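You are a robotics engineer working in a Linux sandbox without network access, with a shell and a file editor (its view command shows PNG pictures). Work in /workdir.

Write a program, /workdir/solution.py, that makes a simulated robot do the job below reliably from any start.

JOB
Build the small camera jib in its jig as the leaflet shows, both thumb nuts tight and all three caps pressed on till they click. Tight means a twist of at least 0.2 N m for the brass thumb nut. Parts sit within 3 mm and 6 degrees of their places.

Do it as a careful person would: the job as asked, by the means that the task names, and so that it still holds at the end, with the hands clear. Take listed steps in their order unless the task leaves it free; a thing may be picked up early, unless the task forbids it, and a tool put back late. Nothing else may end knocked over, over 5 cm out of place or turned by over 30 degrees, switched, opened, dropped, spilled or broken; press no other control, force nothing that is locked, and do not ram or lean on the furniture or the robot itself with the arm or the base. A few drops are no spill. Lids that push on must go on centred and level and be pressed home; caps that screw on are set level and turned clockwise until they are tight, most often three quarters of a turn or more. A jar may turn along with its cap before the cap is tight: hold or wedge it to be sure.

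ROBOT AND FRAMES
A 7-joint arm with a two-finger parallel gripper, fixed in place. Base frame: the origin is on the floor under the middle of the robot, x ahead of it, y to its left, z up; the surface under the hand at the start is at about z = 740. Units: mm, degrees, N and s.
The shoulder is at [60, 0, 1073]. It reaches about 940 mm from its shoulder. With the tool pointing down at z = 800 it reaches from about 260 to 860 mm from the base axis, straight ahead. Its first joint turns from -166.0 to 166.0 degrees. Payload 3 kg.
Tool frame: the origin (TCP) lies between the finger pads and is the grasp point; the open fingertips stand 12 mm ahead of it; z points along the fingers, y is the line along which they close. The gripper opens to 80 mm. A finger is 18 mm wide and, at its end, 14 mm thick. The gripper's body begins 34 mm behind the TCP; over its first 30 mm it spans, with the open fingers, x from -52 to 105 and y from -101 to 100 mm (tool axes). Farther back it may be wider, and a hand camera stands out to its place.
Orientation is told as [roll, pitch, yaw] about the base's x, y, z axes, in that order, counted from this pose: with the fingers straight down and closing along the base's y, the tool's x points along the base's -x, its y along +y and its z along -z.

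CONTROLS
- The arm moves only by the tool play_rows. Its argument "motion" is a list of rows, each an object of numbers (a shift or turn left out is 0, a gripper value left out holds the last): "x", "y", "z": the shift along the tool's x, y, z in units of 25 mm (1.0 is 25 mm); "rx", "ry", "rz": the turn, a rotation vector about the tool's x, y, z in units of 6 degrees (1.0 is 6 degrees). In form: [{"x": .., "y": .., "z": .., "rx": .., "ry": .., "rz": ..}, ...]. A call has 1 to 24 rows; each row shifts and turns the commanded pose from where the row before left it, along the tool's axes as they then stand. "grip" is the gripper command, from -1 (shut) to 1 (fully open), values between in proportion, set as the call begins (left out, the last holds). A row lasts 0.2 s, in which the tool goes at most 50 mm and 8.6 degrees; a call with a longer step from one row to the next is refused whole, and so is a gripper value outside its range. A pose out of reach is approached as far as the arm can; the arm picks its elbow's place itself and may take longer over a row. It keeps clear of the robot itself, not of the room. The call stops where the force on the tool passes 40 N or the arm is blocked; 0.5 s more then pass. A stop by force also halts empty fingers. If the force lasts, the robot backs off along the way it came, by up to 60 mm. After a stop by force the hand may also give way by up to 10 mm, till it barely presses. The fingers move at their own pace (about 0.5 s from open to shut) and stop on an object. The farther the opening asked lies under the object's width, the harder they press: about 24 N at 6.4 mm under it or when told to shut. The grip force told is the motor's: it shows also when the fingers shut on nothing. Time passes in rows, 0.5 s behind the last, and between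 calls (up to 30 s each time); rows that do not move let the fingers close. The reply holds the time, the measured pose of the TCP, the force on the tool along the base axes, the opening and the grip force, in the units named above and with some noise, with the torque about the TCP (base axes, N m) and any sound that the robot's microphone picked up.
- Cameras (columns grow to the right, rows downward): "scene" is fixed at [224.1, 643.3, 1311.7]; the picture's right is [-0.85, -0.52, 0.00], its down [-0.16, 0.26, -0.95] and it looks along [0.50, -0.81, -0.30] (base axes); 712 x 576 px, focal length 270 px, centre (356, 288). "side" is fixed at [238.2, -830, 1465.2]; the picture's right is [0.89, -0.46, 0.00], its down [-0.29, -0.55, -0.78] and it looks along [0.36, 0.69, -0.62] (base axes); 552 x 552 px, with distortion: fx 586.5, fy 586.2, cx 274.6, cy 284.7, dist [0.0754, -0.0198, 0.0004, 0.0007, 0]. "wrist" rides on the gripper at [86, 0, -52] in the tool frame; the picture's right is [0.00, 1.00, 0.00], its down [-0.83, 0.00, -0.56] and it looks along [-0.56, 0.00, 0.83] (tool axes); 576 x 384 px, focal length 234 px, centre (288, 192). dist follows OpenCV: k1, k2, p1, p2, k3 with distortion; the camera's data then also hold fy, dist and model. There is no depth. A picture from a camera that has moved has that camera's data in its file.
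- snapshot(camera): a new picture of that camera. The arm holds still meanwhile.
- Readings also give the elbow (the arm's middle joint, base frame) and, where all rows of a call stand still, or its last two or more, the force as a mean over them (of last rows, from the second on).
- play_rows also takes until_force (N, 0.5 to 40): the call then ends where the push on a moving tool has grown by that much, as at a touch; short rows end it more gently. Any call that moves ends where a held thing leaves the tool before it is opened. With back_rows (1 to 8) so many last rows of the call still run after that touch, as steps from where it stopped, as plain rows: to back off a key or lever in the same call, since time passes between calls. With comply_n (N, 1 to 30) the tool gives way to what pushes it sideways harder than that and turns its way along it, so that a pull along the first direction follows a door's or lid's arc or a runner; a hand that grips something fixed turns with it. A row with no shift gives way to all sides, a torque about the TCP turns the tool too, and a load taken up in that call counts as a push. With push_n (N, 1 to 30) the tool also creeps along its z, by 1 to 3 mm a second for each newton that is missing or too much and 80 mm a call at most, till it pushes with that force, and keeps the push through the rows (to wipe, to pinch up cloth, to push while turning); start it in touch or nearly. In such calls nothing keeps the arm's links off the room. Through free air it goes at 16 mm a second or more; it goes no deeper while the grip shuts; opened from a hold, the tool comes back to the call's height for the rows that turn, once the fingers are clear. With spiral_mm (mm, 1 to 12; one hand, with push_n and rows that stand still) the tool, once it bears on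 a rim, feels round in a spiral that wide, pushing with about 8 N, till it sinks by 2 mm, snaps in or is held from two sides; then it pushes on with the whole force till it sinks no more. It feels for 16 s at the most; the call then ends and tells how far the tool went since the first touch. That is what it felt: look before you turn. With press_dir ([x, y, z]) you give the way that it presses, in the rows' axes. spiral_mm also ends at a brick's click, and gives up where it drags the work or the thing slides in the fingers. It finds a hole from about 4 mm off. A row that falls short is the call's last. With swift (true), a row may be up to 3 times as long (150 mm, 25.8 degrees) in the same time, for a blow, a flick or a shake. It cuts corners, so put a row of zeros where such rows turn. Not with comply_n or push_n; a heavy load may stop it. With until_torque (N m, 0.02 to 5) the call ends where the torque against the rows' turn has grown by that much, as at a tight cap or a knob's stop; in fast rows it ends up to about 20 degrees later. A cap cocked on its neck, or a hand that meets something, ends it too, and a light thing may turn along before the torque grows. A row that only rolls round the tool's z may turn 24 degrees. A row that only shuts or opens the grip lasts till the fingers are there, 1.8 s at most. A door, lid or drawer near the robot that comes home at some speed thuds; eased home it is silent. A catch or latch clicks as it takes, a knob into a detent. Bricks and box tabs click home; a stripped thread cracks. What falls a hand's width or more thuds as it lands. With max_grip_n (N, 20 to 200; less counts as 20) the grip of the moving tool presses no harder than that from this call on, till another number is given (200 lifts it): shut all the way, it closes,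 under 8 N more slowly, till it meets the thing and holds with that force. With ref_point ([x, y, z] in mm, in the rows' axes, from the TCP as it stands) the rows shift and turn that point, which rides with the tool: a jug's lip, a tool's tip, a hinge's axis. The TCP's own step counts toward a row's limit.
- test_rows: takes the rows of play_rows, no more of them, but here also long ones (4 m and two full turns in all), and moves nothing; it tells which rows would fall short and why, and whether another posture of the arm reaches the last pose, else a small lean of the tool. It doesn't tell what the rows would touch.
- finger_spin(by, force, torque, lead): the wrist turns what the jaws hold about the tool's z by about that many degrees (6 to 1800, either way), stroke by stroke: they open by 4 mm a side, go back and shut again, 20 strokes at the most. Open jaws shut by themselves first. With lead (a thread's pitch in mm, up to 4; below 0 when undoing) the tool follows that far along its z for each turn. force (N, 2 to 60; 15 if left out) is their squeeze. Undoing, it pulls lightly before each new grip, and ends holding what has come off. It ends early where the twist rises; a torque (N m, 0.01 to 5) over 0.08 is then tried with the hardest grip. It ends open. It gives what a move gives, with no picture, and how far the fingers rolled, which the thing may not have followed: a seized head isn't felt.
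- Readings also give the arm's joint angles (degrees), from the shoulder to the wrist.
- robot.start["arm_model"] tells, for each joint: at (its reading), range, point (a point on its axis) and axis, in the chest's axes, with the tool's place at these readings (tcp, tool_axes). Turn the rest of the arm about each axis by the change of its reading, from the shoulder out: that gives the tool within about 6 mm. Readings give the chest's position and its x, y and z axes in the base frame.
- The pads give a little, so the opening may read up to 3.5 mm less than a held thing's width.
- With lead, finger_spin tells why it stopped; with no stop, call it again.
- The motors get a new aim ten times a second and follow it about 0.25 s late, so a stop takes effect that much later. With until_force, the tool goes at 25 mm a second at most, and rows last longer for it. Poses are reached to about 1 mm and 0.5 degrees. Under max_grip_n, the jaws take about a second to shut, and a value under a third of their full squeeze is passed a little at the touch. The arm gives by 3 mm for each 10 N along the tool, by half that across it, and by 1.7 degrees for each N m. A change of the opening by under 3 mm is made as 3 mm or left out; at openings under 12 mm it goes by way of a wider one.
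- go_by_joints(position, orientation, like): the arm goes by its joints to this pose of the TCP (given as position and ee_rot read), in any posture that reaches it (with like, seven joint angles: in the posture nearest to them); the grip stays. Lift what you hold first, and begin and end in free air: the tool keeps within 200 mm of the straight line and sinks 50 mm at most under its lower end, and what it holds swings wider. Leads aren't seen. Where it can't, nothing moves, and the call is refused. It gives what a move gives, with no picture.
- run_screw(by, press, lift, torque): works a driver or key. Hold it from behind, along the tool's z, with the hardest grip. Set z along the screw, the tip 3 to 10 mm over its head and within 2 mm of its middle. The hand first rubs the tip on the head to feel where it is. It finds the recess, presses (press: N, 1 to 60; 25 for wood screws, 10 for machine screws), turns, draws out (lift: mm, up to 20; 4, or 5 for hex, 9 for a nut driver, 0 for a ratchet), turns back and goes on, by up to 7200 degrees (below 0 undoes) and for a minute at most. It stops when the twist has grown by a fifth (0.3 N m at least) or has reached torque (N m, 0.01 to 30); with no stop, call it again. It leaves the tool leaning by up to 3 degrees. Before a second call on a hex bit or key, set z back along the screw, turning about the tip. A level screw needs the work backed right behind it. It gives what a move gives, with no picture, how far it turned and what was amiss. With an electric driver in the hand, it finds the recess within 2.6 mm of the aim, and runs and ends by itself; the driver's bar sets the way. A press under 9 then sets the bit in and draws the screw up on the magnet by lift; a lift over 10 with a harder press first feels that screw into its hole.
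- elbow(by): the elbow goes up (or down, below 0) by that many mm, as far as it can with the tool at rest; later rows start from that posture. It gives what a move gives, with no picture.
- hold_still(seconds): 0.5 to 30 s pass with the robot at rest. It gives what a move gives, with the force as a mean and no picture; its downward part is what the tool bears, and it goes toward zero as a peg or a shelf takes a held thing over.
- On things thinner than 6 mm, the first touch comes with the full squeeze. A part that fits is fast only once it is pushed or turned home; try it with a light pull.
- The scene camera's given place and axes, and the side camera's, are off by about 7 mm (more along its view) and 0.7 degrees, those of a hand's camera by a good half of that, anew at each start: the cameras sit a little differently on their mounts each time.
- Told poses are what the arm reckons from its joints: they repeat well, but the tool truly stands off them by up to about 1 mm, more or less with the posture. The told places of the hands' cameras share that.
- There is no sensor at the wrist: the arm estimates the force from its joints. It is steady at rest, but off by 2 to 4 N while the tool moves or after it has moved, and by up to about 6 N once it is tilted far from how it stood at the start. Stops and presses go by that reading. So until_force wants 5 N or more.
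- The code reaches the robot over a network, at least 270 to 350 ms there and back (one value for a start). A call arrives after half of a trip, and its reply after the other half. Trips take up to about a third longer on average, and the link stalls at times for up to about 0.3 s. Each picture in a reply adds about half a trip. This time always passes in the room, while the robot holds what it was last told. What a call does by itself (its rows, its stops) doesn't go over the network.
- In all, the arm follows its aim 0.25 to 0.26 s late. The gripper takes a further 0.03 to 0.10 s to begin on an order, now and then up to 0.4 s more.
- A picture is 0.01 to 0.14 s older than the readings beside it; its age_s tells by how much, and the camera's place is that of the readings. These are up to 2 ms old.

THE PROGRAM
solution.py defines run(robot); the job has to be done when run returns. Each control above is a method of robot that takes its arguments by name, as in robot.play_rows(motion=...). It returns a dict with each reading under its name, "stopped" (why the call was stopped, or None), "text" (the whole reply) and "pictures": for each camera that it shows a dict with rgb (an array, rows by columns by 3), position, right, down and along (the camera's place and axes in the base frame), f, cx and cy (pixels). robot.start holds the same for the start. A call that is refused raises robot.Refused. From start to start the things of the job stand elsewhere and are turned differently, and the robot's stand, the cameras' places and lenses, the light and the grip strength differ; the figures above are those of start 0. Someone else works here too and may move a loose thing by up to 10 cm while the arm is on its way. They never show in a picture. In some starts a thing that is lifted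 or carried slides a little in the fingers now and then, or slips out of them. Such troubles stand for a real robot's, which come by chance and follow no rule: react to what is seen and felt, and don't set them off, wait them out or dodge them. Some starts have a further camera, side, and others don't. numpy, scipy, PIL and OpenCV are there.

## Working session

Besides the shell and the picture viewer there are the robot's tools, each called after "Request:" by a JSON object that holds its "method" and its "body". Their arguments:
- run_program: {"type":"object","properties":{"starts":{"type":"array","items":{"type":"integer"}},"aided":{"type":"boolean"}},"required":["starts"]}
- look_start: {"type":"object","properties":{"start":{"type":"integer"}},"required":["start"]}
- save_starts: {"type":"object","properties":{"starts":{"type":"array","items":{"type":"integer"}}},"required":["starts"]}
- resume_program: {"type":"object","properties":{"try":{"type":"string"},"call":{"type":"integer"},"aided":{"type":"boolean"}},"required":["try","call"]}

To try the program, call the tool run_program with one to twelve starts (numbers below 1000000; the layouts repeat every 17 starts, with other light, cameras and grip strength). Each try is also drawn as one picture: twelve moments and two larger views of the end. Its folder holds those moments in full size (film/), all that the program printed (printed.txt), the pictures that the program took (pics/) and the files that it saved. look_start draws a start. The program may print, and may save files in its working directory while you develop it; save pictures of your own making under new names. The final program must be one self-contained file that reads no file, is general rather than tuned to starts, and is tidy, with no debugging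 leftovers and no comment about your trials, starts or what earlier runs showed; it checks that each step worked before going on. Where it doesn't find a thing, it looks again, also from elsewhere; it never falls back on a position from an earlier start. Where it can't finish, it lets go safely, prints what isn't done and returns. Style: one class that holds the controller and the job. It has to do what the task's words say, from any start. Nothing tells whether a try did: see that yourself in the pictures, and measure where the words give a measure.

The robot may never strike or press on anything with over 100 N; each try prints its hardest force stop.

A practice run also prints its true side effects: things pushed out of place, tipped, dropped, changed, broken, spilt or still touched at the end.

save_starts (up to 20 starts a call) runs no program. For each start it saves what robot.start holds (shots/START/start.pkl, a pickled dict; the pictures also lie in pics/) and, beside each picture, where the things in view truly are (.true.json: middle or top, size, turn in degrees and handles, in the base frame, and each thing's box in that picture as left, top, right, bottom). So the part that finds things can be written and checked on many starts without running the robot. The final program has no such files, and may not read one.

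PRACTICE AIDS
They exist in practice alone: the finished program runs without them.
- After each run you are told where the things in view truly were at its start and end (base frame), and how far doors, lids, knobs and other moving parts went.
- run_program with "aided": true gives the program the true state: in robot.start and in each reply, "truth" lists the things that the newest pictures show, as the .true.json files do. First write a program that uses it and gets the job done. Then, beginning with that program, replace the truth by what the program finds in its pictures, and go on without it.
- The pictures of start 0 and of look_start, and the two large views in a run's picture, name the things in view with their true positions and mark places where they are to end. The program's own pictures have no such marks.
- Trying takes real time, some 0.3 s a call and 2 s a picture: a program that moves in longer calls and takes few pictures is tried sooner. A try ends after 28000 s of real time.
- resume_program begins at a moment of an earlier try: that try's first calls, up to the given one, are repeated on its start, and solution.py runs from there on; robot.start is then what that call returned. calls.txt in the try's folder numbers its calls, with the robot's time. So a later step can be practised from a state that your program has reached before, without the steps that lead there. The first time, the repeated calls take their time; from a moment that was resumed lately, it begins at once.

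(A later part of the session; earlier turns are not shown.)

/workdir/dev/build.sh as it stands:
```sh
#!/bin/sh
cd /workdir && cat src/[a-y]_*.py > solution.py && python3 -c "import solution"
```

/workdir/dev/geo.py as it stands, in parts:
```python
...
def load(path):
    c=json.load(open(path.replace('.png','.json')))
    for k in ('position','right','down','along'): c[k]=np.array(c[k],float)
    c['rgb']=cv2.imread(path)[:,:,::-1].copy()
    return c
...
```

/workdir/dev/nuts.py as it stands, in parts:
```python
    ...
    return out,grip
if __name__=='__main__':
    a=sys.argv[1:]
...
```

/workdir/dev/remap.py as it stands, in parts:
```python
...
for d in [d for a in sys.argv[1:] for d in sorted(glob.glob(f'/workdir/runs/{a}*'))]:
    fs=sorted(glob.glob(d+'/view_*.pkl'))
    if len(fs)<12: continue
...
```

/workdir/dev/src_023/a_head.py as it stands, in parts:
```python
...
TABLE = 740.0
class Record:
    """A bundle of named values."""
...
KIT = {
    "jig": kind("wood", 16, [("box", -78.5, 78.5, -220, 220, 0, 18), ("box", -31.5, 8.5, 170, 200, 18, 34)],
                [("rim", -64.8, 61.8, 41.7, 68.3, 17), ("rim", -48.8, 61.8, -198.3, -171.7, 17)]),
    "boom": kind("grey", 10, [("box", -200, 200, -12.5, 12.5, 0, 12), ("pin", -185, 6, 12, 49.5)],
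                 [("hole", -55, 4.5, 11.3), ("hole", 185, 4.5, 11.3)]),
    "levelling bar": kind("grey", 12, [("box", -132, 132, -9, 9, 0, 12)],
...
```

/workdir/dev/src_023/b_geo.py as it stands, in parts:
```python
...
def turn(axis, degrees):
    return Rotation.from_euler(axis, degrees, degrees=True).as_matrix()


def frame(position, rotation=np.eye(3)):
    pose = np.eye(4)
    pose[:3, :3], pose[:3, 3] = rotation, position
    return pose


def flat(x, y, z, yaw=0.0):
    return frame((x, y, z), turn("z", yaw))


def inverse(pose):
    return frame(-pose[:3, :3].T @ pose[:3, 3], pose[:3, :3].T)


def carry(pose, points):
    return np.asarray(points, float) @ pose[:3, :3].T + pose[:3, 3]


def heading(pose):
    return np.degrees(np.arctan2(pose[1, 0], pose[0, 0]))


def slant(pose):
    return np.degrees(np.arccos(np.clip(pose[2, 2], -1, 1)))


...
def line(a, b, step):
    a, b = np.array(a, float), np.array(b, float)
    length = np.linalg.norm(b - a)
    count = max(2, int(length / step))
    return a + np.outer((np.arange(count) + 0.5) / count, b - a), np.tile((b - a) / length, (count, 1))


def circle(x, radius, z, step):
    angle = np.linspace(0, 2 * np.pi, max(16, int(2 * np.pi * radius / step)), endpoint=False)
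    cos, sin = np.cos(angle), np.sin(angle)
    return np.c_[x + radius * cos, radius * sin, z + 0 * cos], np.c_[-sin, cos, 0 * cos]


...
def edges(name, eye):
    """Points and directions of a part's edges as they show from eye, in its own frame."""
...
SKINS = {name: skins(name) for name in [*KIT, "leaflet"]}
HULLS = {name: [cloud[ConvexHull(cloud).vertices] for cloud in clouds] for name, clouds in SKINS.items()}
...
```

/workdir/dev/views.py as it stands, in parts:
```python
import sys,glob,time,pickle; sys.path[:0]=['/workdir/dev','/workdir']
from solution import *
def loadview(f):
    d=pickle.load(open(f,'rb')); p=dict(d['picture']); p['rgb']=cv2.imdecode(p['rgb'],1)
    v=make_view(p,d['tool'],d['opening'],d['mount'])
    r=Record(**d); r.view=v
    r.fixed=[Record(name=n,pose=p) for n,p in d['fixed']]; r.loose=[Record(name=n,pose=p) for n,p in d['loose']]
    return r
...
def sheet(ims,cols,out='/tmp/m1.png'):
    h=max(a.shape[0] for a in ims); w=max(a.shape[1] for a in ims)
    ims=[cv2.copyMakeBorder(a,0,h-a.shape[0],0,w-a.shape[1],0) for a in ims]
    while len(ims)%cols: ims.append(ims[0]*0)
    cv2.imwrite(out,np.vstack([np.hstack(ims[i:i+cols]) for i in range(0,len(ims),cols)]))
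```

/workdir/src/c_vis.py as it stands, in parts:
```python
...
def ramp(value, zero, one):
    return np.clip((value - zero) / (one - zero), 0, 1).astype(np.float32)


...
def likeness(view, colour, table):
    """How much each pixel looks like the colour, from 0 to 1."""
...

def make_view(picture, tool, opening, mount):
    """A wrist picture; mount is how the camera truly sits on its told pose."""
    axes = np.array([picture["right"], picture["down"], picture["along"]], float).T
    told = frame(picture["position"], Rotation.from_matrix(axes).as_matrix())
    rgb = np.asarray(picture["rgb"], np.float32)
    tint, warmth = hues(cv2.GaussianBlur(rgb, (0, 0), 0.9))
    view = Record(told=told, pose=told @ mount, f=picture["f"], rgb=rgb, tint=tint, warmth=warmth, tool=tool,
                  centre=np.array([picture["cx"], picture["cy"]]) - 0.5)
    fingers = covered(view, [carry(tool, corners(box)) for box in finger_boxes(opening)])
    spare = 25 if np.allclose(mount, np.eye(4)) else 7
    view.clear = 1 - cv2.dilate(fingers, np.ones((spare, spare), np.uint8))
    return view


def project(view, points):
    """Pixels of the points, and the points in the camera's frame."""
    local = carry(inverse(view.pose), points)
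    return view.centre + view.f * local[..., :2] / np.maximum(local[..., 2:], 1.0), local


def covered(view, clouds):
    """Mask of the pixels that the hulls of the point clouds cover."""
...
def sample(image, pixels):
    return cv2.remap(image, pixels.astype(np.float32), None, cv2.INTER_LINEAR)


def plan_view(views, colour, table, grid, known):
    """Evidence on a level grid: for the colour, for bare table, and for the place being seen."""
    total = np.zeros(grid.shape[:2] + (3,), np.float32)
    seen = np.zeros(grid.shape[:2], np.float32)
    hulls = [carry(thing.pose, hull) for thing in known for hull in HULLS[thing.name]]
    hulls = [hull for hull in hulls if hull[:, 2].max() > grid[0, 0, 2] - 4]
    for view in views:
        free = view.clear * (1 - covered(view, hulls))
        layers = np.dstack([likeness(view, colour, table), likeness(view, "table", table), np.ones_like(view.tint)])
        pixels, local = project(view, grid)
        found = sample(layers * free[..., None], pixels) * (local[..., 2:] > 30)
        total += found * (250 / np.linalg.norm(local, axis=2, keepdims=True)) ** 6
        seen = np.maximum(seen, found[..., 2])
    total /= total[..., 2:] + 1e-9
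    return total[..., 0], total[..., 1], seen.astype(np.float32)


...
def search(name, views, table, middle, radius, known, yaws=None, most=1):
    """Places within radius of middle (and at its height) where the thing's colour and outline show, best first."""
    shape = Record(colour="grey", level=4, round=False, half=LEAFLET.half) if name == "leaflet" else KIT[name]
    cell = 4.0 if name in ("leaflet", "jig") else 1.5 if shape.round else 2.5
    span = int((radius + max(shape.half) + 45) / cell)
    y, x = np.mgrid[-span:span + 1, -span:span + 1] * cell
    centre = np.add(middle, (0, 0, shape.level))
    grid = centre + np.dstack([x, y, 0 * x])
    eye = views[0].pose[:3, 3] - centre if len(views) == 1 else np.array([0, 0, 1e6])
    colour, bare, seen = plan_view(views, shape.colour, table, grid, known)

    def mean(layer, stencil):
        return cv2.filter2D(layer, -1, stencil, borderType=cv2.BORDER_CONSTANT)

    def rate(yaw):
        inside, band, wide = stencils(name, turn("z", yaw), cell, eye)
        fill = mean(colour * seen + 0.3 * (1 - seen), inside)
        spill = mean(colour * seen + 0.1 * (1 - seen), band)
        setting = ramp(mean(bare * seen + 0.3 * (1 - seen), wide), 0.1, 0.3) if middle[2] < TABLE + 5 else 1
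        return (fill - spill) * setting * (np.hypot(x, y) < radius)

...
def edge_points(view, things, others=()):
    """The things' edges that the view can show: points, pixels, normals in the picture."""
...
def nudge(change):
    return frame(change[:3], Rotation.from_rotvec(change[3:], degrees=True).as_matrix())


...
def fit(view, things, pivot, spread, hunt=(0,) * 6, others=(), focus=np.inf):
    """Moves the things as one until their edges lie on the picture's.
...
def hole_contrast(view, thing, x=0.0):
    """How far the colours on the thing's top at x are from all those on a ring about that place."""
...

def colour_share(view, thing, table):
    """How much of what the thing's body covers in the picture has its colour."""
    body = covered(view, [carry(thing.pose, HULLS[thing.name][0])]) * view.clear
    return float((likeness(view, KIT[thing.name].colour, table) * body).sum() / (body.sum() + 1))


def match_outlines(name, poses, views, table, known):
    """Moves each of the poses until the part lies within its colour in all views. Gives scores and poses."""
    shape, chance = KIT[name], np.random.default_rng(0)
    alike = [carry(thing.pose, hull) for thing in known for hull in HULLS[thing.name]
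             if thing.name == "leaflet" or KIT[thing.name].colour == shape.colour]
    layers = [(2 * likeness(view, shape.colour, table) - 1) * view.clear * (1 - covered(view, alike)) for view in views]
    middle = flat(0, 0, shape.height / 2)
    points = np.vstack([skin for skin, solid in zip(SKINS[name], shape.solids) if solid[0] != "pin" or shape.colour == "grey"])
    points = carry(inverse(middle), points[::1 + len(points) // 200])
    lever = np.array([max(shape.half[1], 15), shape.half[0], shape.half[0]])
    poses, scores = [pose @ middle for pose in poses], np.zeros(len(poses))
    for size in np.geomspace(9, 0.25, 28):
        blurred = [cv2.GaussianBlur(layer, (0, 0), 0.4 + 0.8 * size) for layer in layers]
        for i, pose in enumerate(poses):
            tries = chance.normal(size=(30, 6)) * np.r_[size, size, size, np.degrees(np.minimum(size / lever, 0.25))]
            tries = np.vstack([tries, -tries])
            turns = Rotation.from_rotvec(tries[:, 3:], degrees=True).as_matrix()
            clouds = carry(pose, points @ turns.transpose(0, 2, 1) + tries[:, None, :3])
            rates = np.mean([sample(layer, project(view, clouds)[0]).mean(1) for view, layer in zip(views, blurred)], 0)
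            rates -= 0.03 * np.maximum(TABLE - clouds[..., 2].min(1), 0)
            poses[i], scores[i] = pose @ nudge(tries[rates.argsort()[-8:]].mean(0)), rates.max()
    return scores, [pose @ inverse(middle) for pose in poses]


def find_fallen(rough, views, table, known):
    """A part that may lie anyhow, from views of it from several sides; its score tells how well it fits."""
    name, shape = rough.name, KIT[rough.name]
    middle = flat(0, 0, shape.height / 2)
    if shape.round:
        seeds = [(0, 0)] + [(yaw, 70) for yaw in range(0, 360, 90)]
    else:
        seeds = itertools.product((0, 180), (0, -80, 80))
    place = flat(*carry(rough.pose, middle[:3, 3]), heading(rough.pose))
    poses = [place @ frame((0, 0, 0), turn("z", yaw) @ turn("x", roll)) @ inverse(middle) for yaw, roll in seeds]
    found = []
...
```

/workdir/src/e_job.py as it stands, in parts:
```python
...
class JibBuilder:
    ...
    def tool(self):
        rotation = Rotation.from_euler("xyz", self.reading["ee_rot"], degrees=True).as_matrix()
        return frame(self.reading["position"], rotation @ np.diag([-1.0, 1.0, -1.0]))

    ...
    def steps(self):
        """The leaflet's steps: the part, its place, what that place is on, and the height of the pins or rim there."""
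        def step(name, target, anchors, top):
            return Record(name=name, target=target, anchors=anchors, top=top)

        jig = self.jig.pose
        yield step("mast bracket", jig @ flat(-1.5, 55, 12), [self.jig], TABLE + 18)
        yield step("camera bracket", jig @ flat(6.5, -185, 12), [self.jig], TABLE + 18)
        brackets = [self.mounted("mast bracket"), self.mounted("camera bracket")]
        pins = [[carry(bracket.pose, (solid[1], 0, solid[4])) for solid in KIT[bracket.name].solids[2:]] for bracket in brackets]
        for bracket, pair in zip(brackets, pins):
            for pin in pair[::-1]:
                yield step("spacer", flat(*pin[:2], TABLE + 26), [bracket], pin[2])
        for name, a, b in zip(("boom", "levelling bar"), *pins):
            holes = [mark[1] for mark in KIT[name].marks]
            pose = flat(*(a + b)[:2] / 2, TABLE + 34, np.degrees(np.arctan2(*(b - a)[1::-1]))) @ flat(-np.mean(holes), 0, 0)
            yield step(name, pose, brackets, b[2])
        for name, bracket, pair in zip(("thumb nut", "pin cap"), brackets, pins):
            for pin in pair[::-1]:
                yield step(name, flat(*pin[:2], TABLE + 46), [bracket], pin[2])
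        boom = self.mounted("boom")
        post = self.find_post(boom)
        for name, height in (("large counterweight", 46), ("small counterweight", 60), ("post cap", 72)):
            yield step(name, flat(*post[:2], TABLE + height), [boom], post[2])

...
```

```bash
cd /workdir; cat > dev/stud.py <<'E'
import sys; sys.path[:0]=['/workdir/dev']
from views import *
def loadstudy(d,n):
    s=pickle.load(open(f'{d}/study_{n:03d}.pkl','rb')); s=Record(**s)
    rs=[loadview(f'{d}/view_{k:03d}.pkl') for k in s.views]
    s.vs=[r.view for r in rs]; s.table=rs[0].table; s.truths=[t for r in rs for t in r.truth or []]
    s.known=[Record(name=a,pose=b) for a,b in s.known]
    return s
def crop(view,thing,img,size=130,S=2):
    c=project(view,carry(thing.pose,(0,0,6))[None])[0][0]
    size=int(min(190,max(45,KIT[thing.name].half[0]*1.6+25)))
    a=cv2.resize(cv2.getRectSubPix(img,(2*size,2*size),tuple(map(float,c))),(200,200),interpolation=cv2.INTER_AREA if size>100 else cv2.INTER_CUBIC)
    return a,c,size
def strip(s,found,text=''):
    out=[]
    for v in s.vs:
        a,c,size=crop(v,found,(255*(v.rgb/255.)**.8).astype('u1')[:,:,::-1].copy())
        for p in edge_points(v,[found])[1]:
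            cv2.circle(a,tuple(np.round((p-c)*100/size+100).astype(int)),0,(255,0,255),-1)
        m=crop(v,found,(255*likeness(v,KIT[s.name].colour,s.table)).astype('u1'))[0]
        out+=[a[::-1,::-1],cv2.cvtColor(m,cv2.COLOR_GRAY2BGR)[::-1,::-1]]
    a=np.hstack(out).copy(); cv2.putText(a,text,(3,12),0,0.45,(0,0,255),1); return a
if __name__=='__main__':
    ims=[]
    for arg in sys.argv[1:]:
        r,st,n=arg.split(':'); s=loadstudy(f'runs/{r}_start{st}',int(n))
        ims.append(strip(s,Record(name=s.name,pose=s.found),arg+' '+s.name))
    sheet(ims,1)
E
python dev/stud.py 024:1:535 024:2:288 024:1:911 024:2:1020 024:1:1825 024:1:280 024:1:422; f() { awk -F'[][]' -v a=$2 -v b=$3 '$2>=a && $2<=b' runs/024_start$1/log.txt ; }; f 1 100 110 | cut -c1-170; f 1 1186 1200 | grep -v "  > " | cut -c1-400;  f 2 660 670 | grep -v "  > " | cut -c1-400
```

```text
[100]   seen mast bracket [ 598.46 -209.71  740.  ] 89.12 0.74 was [ 597.78 -210.24  740.  ]
[100]   pick mast bracket -8 8.2 lean 0 yaw 89.12 open 41 early 0 left None cost 10.16
[101]     >  [597.8, -217.2, 799.0] [0.0, 0.1, 89.1] F [0.1, 0.0, 0.1] T [-0.04, 0.0, 0.18] w 79.8 0.1  
[102]     > grip=0.025 [597.3, -217.2, 798.5] [0.0, 0.1, 89.1] F [-0.2, -0.1, 0.0] T [-0.03, -0.01, 0.16] w 40.9 0.0  
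[103]     >  [598.6, -218.5, 798.8] [0.1, 0.1, 89.1] F [0.3, -0.1, 0.4] T [-0.09, -0.16, 0.09] w 40.9 0.0  
[104]     >  [598.4, -217.7, 799.3] [0.1, 0.1, 89.1] F [0.1, 0.1, -0.6] T [-0.18, 0.01, 0.15] w 40.9 0.0  
[105]   still [ 0.25  0.41  0.   -0.    0.   -0.27] 0.94
[106]     > until_force=10 [599.0, -217.2, 764.2] [0.0, 0.0, 89.1] F [-0.9, 0.3, 1.8] T [-0.1, -0.18, 0.16] w 40.9 0.0 STOP row 8: force 
[107]     >  [597.6, -217.6, 798.9] [0.1, 0.1, 89.1] F [1.1, -0.8, -1.4] T [-0.02, -0.07, -0.02] w 40.9 0.0  
[108]     > grip=1 [597.7, -217.8, 799.0] [-0.3, -0.3, 89.1] F [0.7, -0.9, -1.2] T [-0.03, 0.06, -0.13] w 79.8 0.1  
[109]     >  [601.8, -197.1, 847.3] [-0.2, 0.2, -64.8] F [-1.4, -2.0, -0.3] T [-0.14, -0.24, -0.01] w 79.8 0.0  
[110]     >  [601.7, -192.9, 847.0] [0.2, -0.1, -101.4] F [-0.4, -1.8, -0.2] T [0.06, -0.14, -0.02] w 79.8 0.0  
[1189] map post cap 690,136 0 s0.30; post cap 687,138 0 s0.64; post cap 842,252 0 s0.58; post cap 820,245 0 s0.75; post cap 682,143 0 s0.61
[1198]   study post cap [860.49 259.17 754.11] slant 79.59 up [0.94 0.27 0.18] score 0.0 TRUE None
[663] map boom 543,-98 -78 s0.69; mast bracket 483,129 -5 s0.69; large counterweight 593,165 0 s0.84; small counterweight 665,155 0 s0.83; post cap 749,107 -0 s0.65; thumb nut 878,242 -0 s0.71; thumb nut 740,223 -0 s0.64; pin cap 528,-512 0 s0.77; pin cap 734,-426 0 s0.65; spacer 557,-385 0 s0.85; spacer 487,-424 -0 s0.80; spacer 606,-381 0 s0.75; spacer 498,-327 0 s0.67
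[669] map 
[669] TROUBLE LOST
```

View /tmp/m1.png

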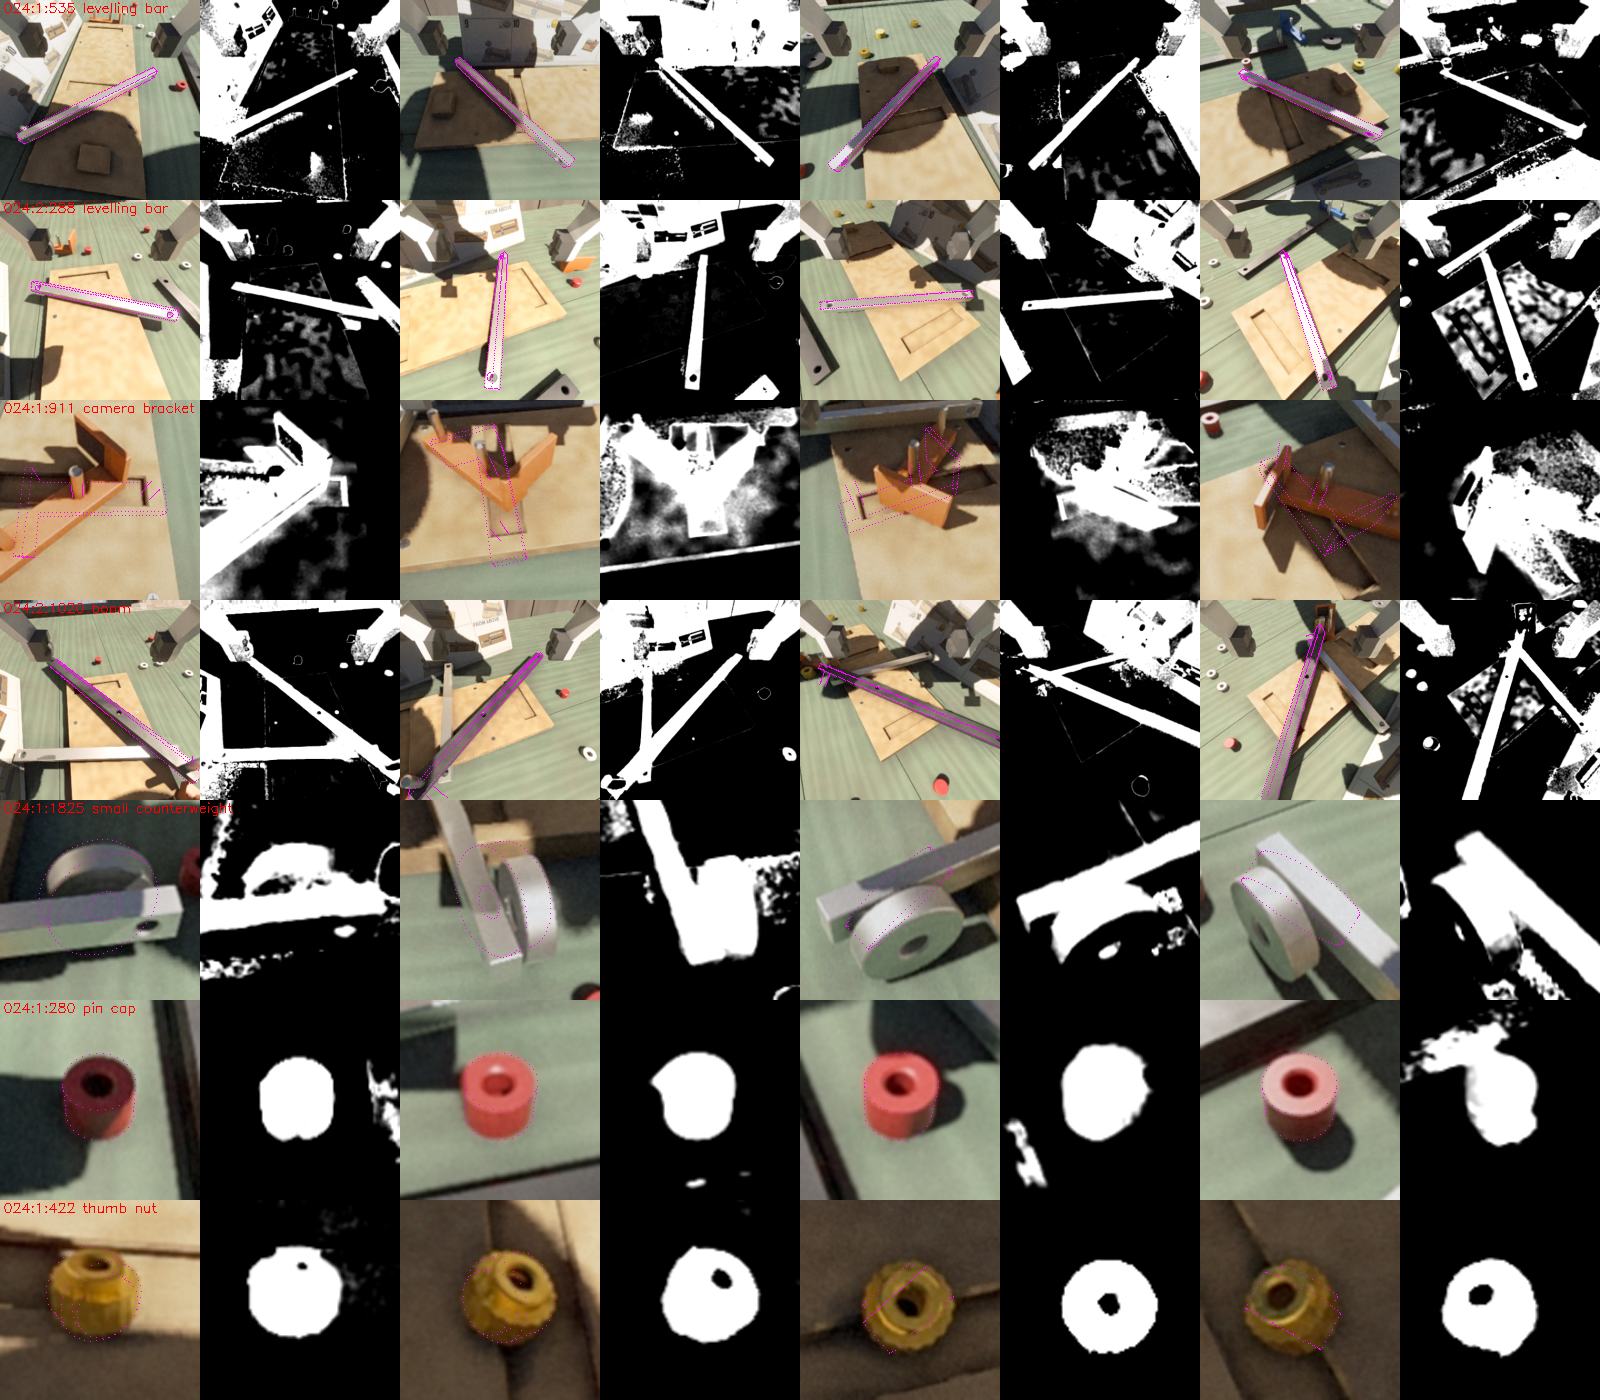

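```bash
cd /workdir; cat > /tmp/c.py <<'E'
import sys; sys.path[:0]=['/workdir/dev']
from views import *
rng=np.random.default_rng(0)
panels=[]; data={}
dirs=sorted(glob.glob('runs/02[12]_start*'))
for d in dirs:
    W=[];O=[]
    files=sorted(glob.glob(d+'/view_*.pkl'))
    for f in files[8:60]:
        r=loadview(f); v=r.view
        if r.table is None or not r.fixed: continue
        allth=r.fixed+r.loose+([Record(name=r.held,pose=r.tool@r.in_hand)] if r.held else [])
        def mask(th): return covered(v,[carry(t.pose,h) for t in th for h in HULLS[t.name]])
        k=np.ones((7,7),'u1')
        jig=cv2.erode(mask(r.fixed[:1]),k)*(1-cv2.dilate(mask([t for t in allth if t.name not in('jig','leaflet')]),k))*v.clear
        jig[340:]=0
        cb=[t for t in allth if t.name=='camera bracket']
        o=cv2.erode(covered(v,[carry(t.pose,h) for t in cb for h in HULLS[t.name][:2]]),np.ones((3,3),'u1'))*v.clear
        o*=1-cv2.dilate(covered(v,[carry(t.pose,h) for t in allth if t.name not in('jig','leaflet') for h in (HULLS[t.name][2:] if t.name=='camera bracket' else HULLS[t.name])]),k)
        o[340:]=0
        for m,L in ((jig,W),(o,O)):
            i=np.flatnonzero(m)
            if len(i)>300:
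                i=rng.choice(i,300); L.append(np.c_[v.tint.ravel()[i]-r.table[0],v.warmth.ravel()[i]-r.table[1],v.rgb.reshape(-1,3)[i]])
    W=np.vstack(W);O=np.vstack(O); data[d]=(W,O)
    a=np.full((260,260,3),255,'u1')
    for t in (0,.2,.4,.6): cv2.line(a,(0,int(240-t*280)),(260,int(240-t*280)),(220,220,220))
    for w in (0,.5,1): cv2.line(a,(int(50+w*150),0),(int(50+w*150),260),(220,220,220))
    for P,c in ((W,(0,140,0)),(O,(0,0,255))):
        for t,w in P[::3,:2]: cv2.circle(a,(int(50+w*150),int(240-t*280)),0,c,-1)
    cv2.putText(a,d[-2:],(3,12),0,.5,(0,0,0)); panels.append(a)
pickle.dump(data,open('/tmp/wo.pkl','wb'))
sheet(panels,6)
E
python /tmp/c.py
```

```text
(no output)
```

View /tmp/m1.png

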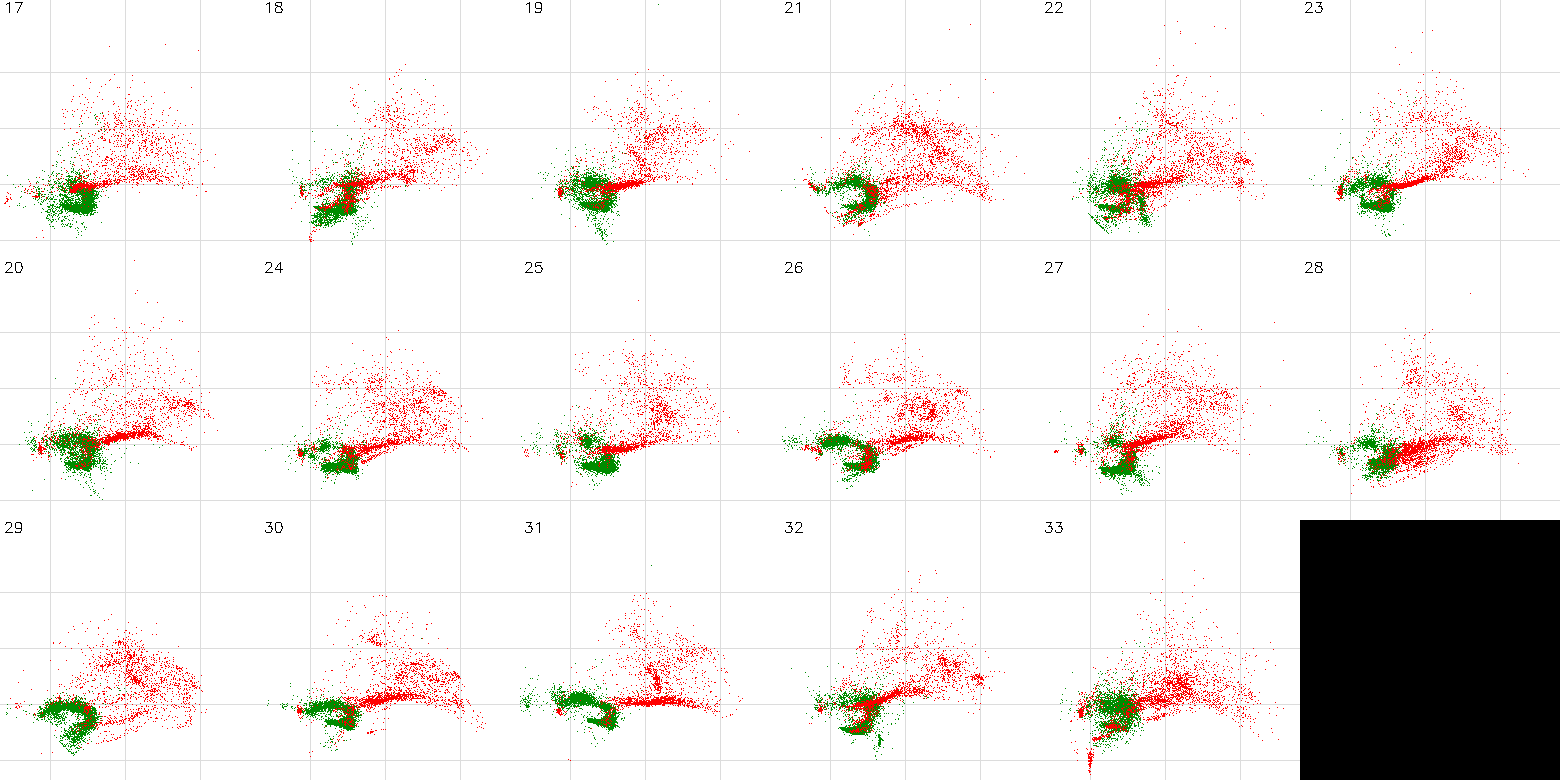

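```bash
cd /workdir; cat > /tmp/v.py <<'E'
import sys; sys.path[:0]=['/workdir/dev']
from stud import *
ims=[]
for st,n in ((2,206),(2,227),(2,872)):
    s=loadstudy(f'runs/024_start{st}',n); th=Record(name=s.name,pose=s.found)
    for v in s.vs:
        c=project(v,carry(th.pose,(0,0,8))[None])[0][0]
        a=cv2.resize(cv2.getRectSubPix((255*(v.rgb/255.)**.7).astype('u1')[:,:,::-1].copy(),(70,70),tuple(map(float,c))),None,fx=5,fy=5,interpolation=cv2.INTER_CUBIC)
        for p in edge_points(v,[th])[1]: cv2.circle(a,tuple(np.round((p-c+35)*5).astype(int)),1,(255,0,255),-1)
        ims.append(a[::-1,::-1])
sheet(ims,4)
E
python /tmp/v.py
```

```text
(no output)
```

View /tmp/m1.png

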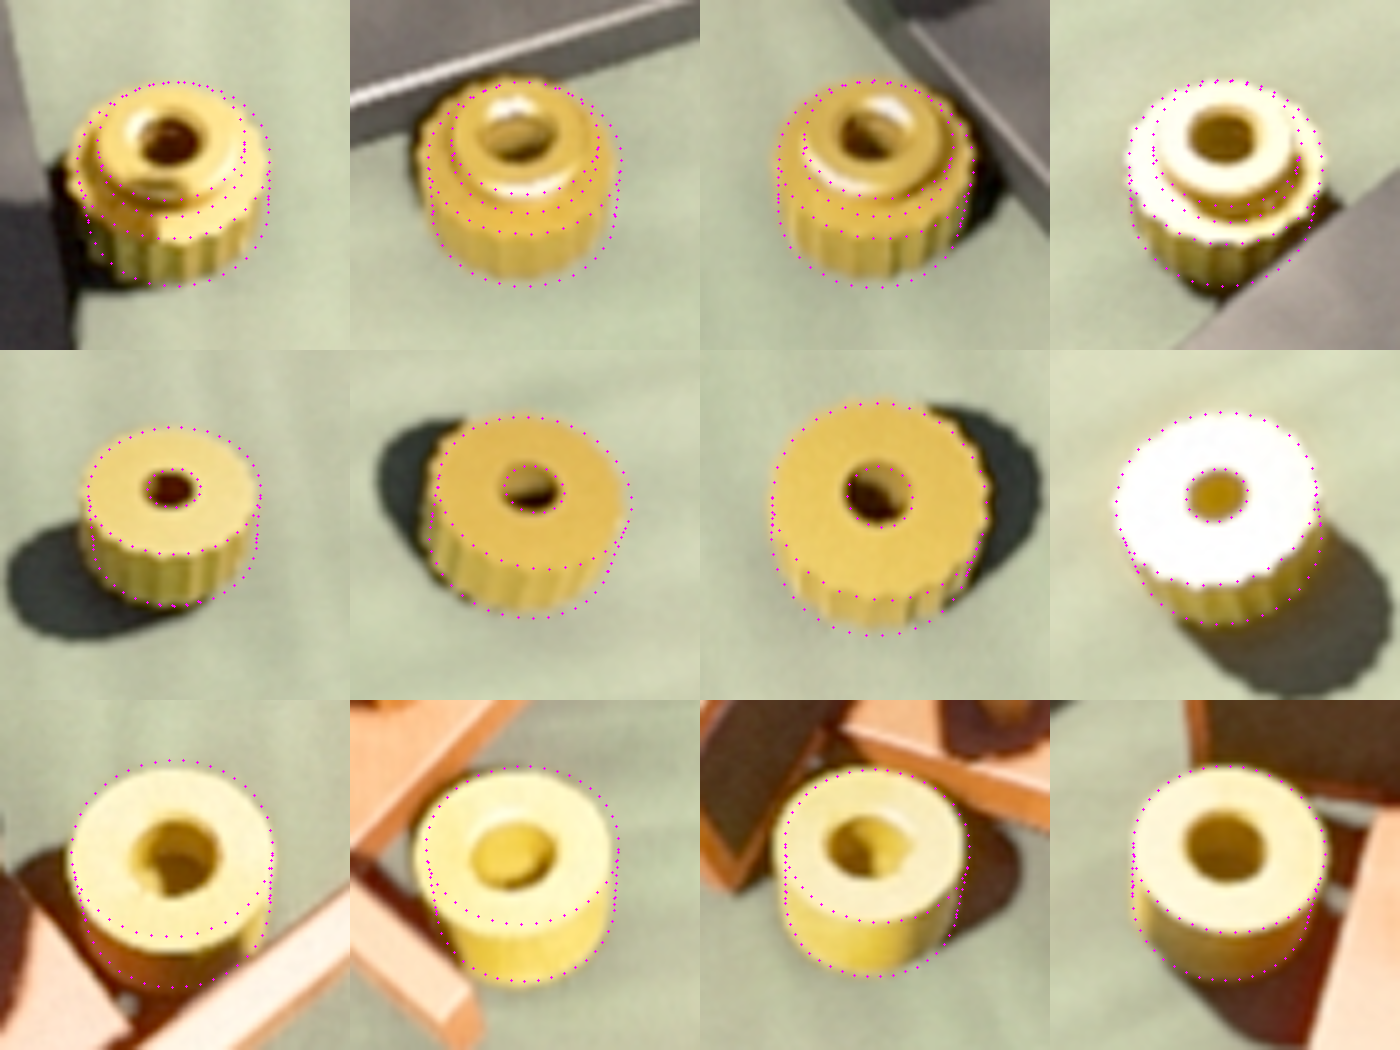

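```bash
cd /workdir; python - <<'E'
p='/workdir/src/c_vis.py'; s=open(p).read()
s=s[:s.index('def colour_share(')]
s=s.replace('''def make_view(picture''','''def stands_out(view, colour, table):
    """Like likeness, but without the pale orange that the jig's wood can have too."""
    deep = ramp(view.tint + view.warmth - sum(table), 0.46, 0.58) if colour == "orange" else 1
    return likeness(view, colour, table) * deep


def make_view(picture''')
s=s.replace('''    hulls = [carry(thing.pose, hull) for thing in known for hull in HULLS[thing.name]]
    hulls = [hull for hull in hulls if hull[:, 2].max() > grid[0, 0, 2] - 4]
    for view in views:
        free = view.clear * (1 - covered(view, hulls))
        layers = np.dstack([likeness(view, colour, table), likeness(view, "table", table), np.ones_like(view.tint)])
''','''    hulls = in_the_way(known, colour, grid[0, 0, 2] - 4)
    for view in views:
        free = view.clear * (1 - covered(view, hulls))
        layers = np.dstack([judge(view, colour, table), likeness(view, "table", table), np.ones_like(view.tint)])
''')
s=s.replace('''def plan_view(views, colour, table, grid, known):''','''def in_the_way(known, colour, height):
    """Hulls of the known things that have the colour or reach above the height."""
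    hulls = [(thing.name, carry(thing.pose, hull)) for thing in known for hull in HULLS[thing.name]]
    return [hull for name, hull in hulls if name == "leaflet" or KIT[name].colour == colour or hull[:, 2].max() > height]


def plan_view(views, colour, table, grid, known, judge):''')
s=s.replace('''    colour, bare, seen = plan_view(views, shape.colour, table, grid, known)
''','''    on_table = middle[2] < TABLE + 5
    colour, bare, seen = plan_view(views, shape.colour, table, grid, known, likeness if on_table else stands_out)
''')
s=s.replace("0.1, 0.3) if middle[2] < TABLE + 5 else 1","0.1, 0.3) if on_table else 1")
s+='''def colour_share(view, thing, table):
    """How much of what the thing's body covers in the picture has its colour."""
    body = covered(view, [carry(thing.pose, HULLS[thing.name][0])]) * view.clear
    return float((stands_out(view, KIT[thing.name].colour, table) * body).sum() / (body.sum() + 1))


def rolled(name, roll):
    """A part's pose, rolled over about its length, in a frame at its middle."""
    return frame((0, 0, 0), turn("x", roll)) @ flat(0, 0, -KIT[name].height / 2)


def resting(rough):
    """The ways in which a part may lie on the table or the jig where it was glimpsed: its middle's frame and its roll."""
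    name, shape = rough.name, KIT[rough.name]
    x, y = carry(rough.pose, (0, 0, shape.height / 2))[:2]
    two_faced = shape.colour == "grey" and name != "boom"
    for roll in (0, 90) if two_faced else (0, 90, 180 if shape.round else -90):
        depth = -carry(rolled(name, roll), np.vstack(HULLS[name]))[:, 2].min()
        yaws = range(0, 180 if two_faced else 360, 180 if not shape.round else 60 if roll == 90 else 360)
        for yaw, level in itertools.product(yaws, (0, KIT["jig"].height)):
            yield Record(place=flat(x, y, TABLE + level + depth, heading(rough.pose) + yaw), roll=roll)


def match_colour(name, guess, freedom, views, layers):
    """Moves the guess, in the ways that freedom allows, until the part lies within its colour in all views."""
    shape, place, chance = KIT[name], guess.place, np.random.default_rng(0)
    points = np.vstack([skin for skin, solid in zip(SKINS[name], shape.solids) if solid[0] != "pin" or shape.colour == "grey"])
    points = carry(rolled(name, guess.roll), points[::1 + len(points) // 200])
    lever = np.array([max(shape.half[1], 15), shape.half[0], shape.half[0]])
    for size, blurred in layers:
        tries = chance.normal(size=(25, 6)) * freedom * np.r_[size, size, size, np.degrees(np.minimum(size / lever, 0.25))]
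        tries = np.vstack([tries, -tries])
        turns = Rotation.from_rotvec(tries[:, 3:], degrees=True).as_matrix()
        clouds = carry(place, points @ turns.transpose(0, 2, 1) + tries[:, None, :3])
        rates = np.mean([sample(layer, project(view, clouds)[0]).mean(1) for view, layer in zip(views, blurred)], 0)
        rates -= 0.03 * np.maximum(TABLE - clouds[..., 2].min(1), 0)
        place = place @ nudge(tries[rates.argsort()[-7:]].mean(0))
    return Record(place=place, roll=guess.roll, score=max(rates.max(), 0))


def match_edges(name, guess, freedom, views, known):
    """Refines the guess by the part's edges. Gives the part, with a score for how well it fits."""
    shape, place = KIT[name], guess.place
    spread = np.multiply(freedom, (1.5, 1.5, 1.5, 4, 70 / shape.half[0], 70 / shape.half[0]))
    for view in 2 * views:
        thing = Record(name=name, pose=place @ rolled(name, guess.roll))
        place = fit(view, [thing], place, spread, others=known).motion @ place
    thing = Record(name=name, pose=place @ rolled(name, guess.roll))
    thing.score = guess.score ** 0.5 * np.mean([fit(view, [thing], place, (0.4, 0.4, 0.4, 0, 0, 0), others=known).share
                                                for view in views])
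    for roll in (0, 180) if "cap" in name else ():
        face = Record(name=name, pose=place @ rolled(name, guess.roll + roll))
        eyes = [carry(inverse(face.pose), view.pose[:3, 3]) for view in views]
        holes = [hole_contrast(view, face) for view, eye in zip(views, eyes) if eye[2] > 0.45 * np.linalg.norm(eye)]
        if holes and (np.median(holes) > 0.13) != bool(roll):
            thing.score *= 0.6
    return thing


def find_fallen(rough, views, table, known):
    """A part that may lie anyhow, from views of it from several sides. Leaning must fit clearly better than lying level."""
    name, shape = rough.name, KIT[rough.name]
    hulls = in_the_way(known, shape.colour, np.inf)
    evidence = [(2 * stands_out(view, shape.colour, table) - 1) * view.clear * (1 - covered(view, hulls)) for view in views]
    layers = [(size, [cv2.GaussianBlur(one, (0, 0), 0.4 + 0.8 * size) for one in evidence]) for size in np.geomspace(9, 0.25, 24)]
    level, leaning = (1, 1, 0, 0, 0, 1), (1, 1, 1, shape.half[0] < 100, 1, 1)
    found = []
    for freedom, trust in ((level, 1.0), (leaning, 0.87)):
        guesses = [match_colour(name, guess, freedom, views, layers) for guess in resting(rough)]
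        for guess in sorted(guesses, key=lambda guess: -guess.score)[:8]:
            found.append(match_edges(name, guess, freedom, views, known))
            found[-1].score *= trust
    found.sort(key=lambda thing: -thing.score)  #dev
    found[0].rivals = found[1:]  #dev
    return max(found, key=lambda thing: thing.score)
'''
open(p,'w').write(s)
E
dev/build.sh; cat > dev/restudy.py <<'E'
import sys; sys.path[:0]=['/workdir/dev']
from stud import *
ims=[]
for arg in sys.argv[1:]:
    r,st,n=arg.split(':'); s=loadstudy(f'runs/{r}_start{st}',int(n))
    t0=time.time(); f=find_fallen(Record(name=s.name,pose=s.rough),s.vs,s.table,s.known)
    def d(f): return f"z{carry(f.pose,(0,0,KIT[s.name].height/2))[2]:.0f} t{slant(f.pose):.0f} s{f.score:.2f}"
    riv=[]
    for g in f.rivals:
        if all(g.pose[:3,2]@h.pose[:3,2]<0.97 for h in [f]+riv): riv.append(g)
    print(arg,s.name,f"{time.time()-t0:.1f}s",d(f),'| rivals',[d(g) for g in riv[:2]],'true',s.true and (s.true['centre'][2],s.true.get('tilt')))
    ims.append(strip(s,f,arg+' '+s.name+' '+d(f)))
sheet(ims[:8],1)
E
python dev/restudy.py 024:1:535 024:2:288 024:1:911 024:2:1020 024:1:1825 024:1:422 024:1:432 024:1:446 024:1:280 024:2:154 024:2:872 024:2:206 024:2:227 024:1:469 024:1:65 024:1:97 024:2:66 024:1:1317 024:2:946 024:1:1511 024:2:409 024:2:1045
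```

```text
024:1:535 levelling bar 2.5s z767 t90 s0.52 | rivals ['z764 t0 s0.24'] true None
024:2:288 levelling bar 2.5s z764 t0 s0.65 | rivals ['z767 t90 s0.28'] true None
024:1:911 camera bracket 5.0s z747 t0 s0.21 | rivals ['z785 t90 s0.18', 'z754 t21 s0.16'] true None
024:2:1020 boom 5.4s z767 t90 s0.32 | rivals ['z764 t90 s0.31'] true (788.0, 4)
024:1:1825 small counterweight 2.9s z765 t72 s0.26 | rivals ['z773 t108 s0.23', 'z762 t90 s0.22'] true (762.0, 90)
024:1:422 thumb nut 3.2s z760 t22 s0.68 | rivals ['z763 t88 s0.49', 'z763 t122 s0.48'] true None
024:1:432 thumb nut 3.5s z760 t22 s0.68 | rivals ['z766 t180 s0.50', 'z763 t100 s0.46'] true None
024:1:446 thumb nut 3.4s z766 t180 s0.68 | rivals ['z766 t0 s0.49', 'z765 t104 s0.49'] true None
024:1:280 pin cap 2.6s z747 t180 s0.82 | rivals ['z747 t0 s0.49', 'z747 t71 s0.39'] true (747.0, 180)
024:2:154 pin cap 2.5s z747 t0 s0.72 | rivals ['z747 t180 s0.43', 'z750 t90 s0.26'] true (747.0, 0)
024:2:872 post cap 2.7s z748 t180 s0.77 | rivals ['z748 t0 s0.46', 'z754 t90 s0.36'] true (748.0, 180)
024:2:206 thumb nut 3.6s z748 t180 s0.64 | rivals ['z745 t86 s0.34', 'z748 t0 s0.34'] true (748.0, 180)
024:2:227 thumb nut 3.4s z748 t0 s0.71 | rivals ['z753 t177 s0.38', 'z751 t81 s0.31'] true (748.0, 0)
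024:1:469 thumb nut 3.4s z748 t0 s0.72 | rivals ['z753 t178 s0.38', 'z750 t58 s0.32'] true None
024:1:65 mast bracket 4.6s z762 t15 s0.47 | rivals ['z771 t90 s0.16', 'z764 t88 s0.16'] true (777.0, 15)
024:1:97 mast bracket 4.8s z747 t0 s0.59 | rivals ['z752 t90 s0.16', 'z753 t90 s0.14'] true (761.0, 0)
024:2:66 mast bracket 4.7s z753 t90 s0.80 | rivals ['z752 t90 s0.48', 'z747 t0 s0.26'] true (752.0, 90)
024:1:1317 spacer 2.5s z744 t0 s0.74 | rivals ['z751 t90 s0.34', 'z751 t90 s0.33'] true (744.0, 180)
024:2:946 spacer 2.4s z744 t0 s0.65 | rivals ['z744 t101 s0.29', 'z744 t87 s0.25'] true (744.0, 0)
024:1:1511 boom 6.3s z770 t90 s0.53 | rivals ['z770 t90 s0.48', 'z764 t0 s0.30'] true (770.0, 90)
024:2:409 levelling bar 2.4s z764 t0 s0.64 | rivals ['z749 t90 s0.29'] true None
024:2:1045 boom 5.5s z760 t90 s0.31 | rivals ['z776 t90 s0.27'] true (787.0, 6)
```

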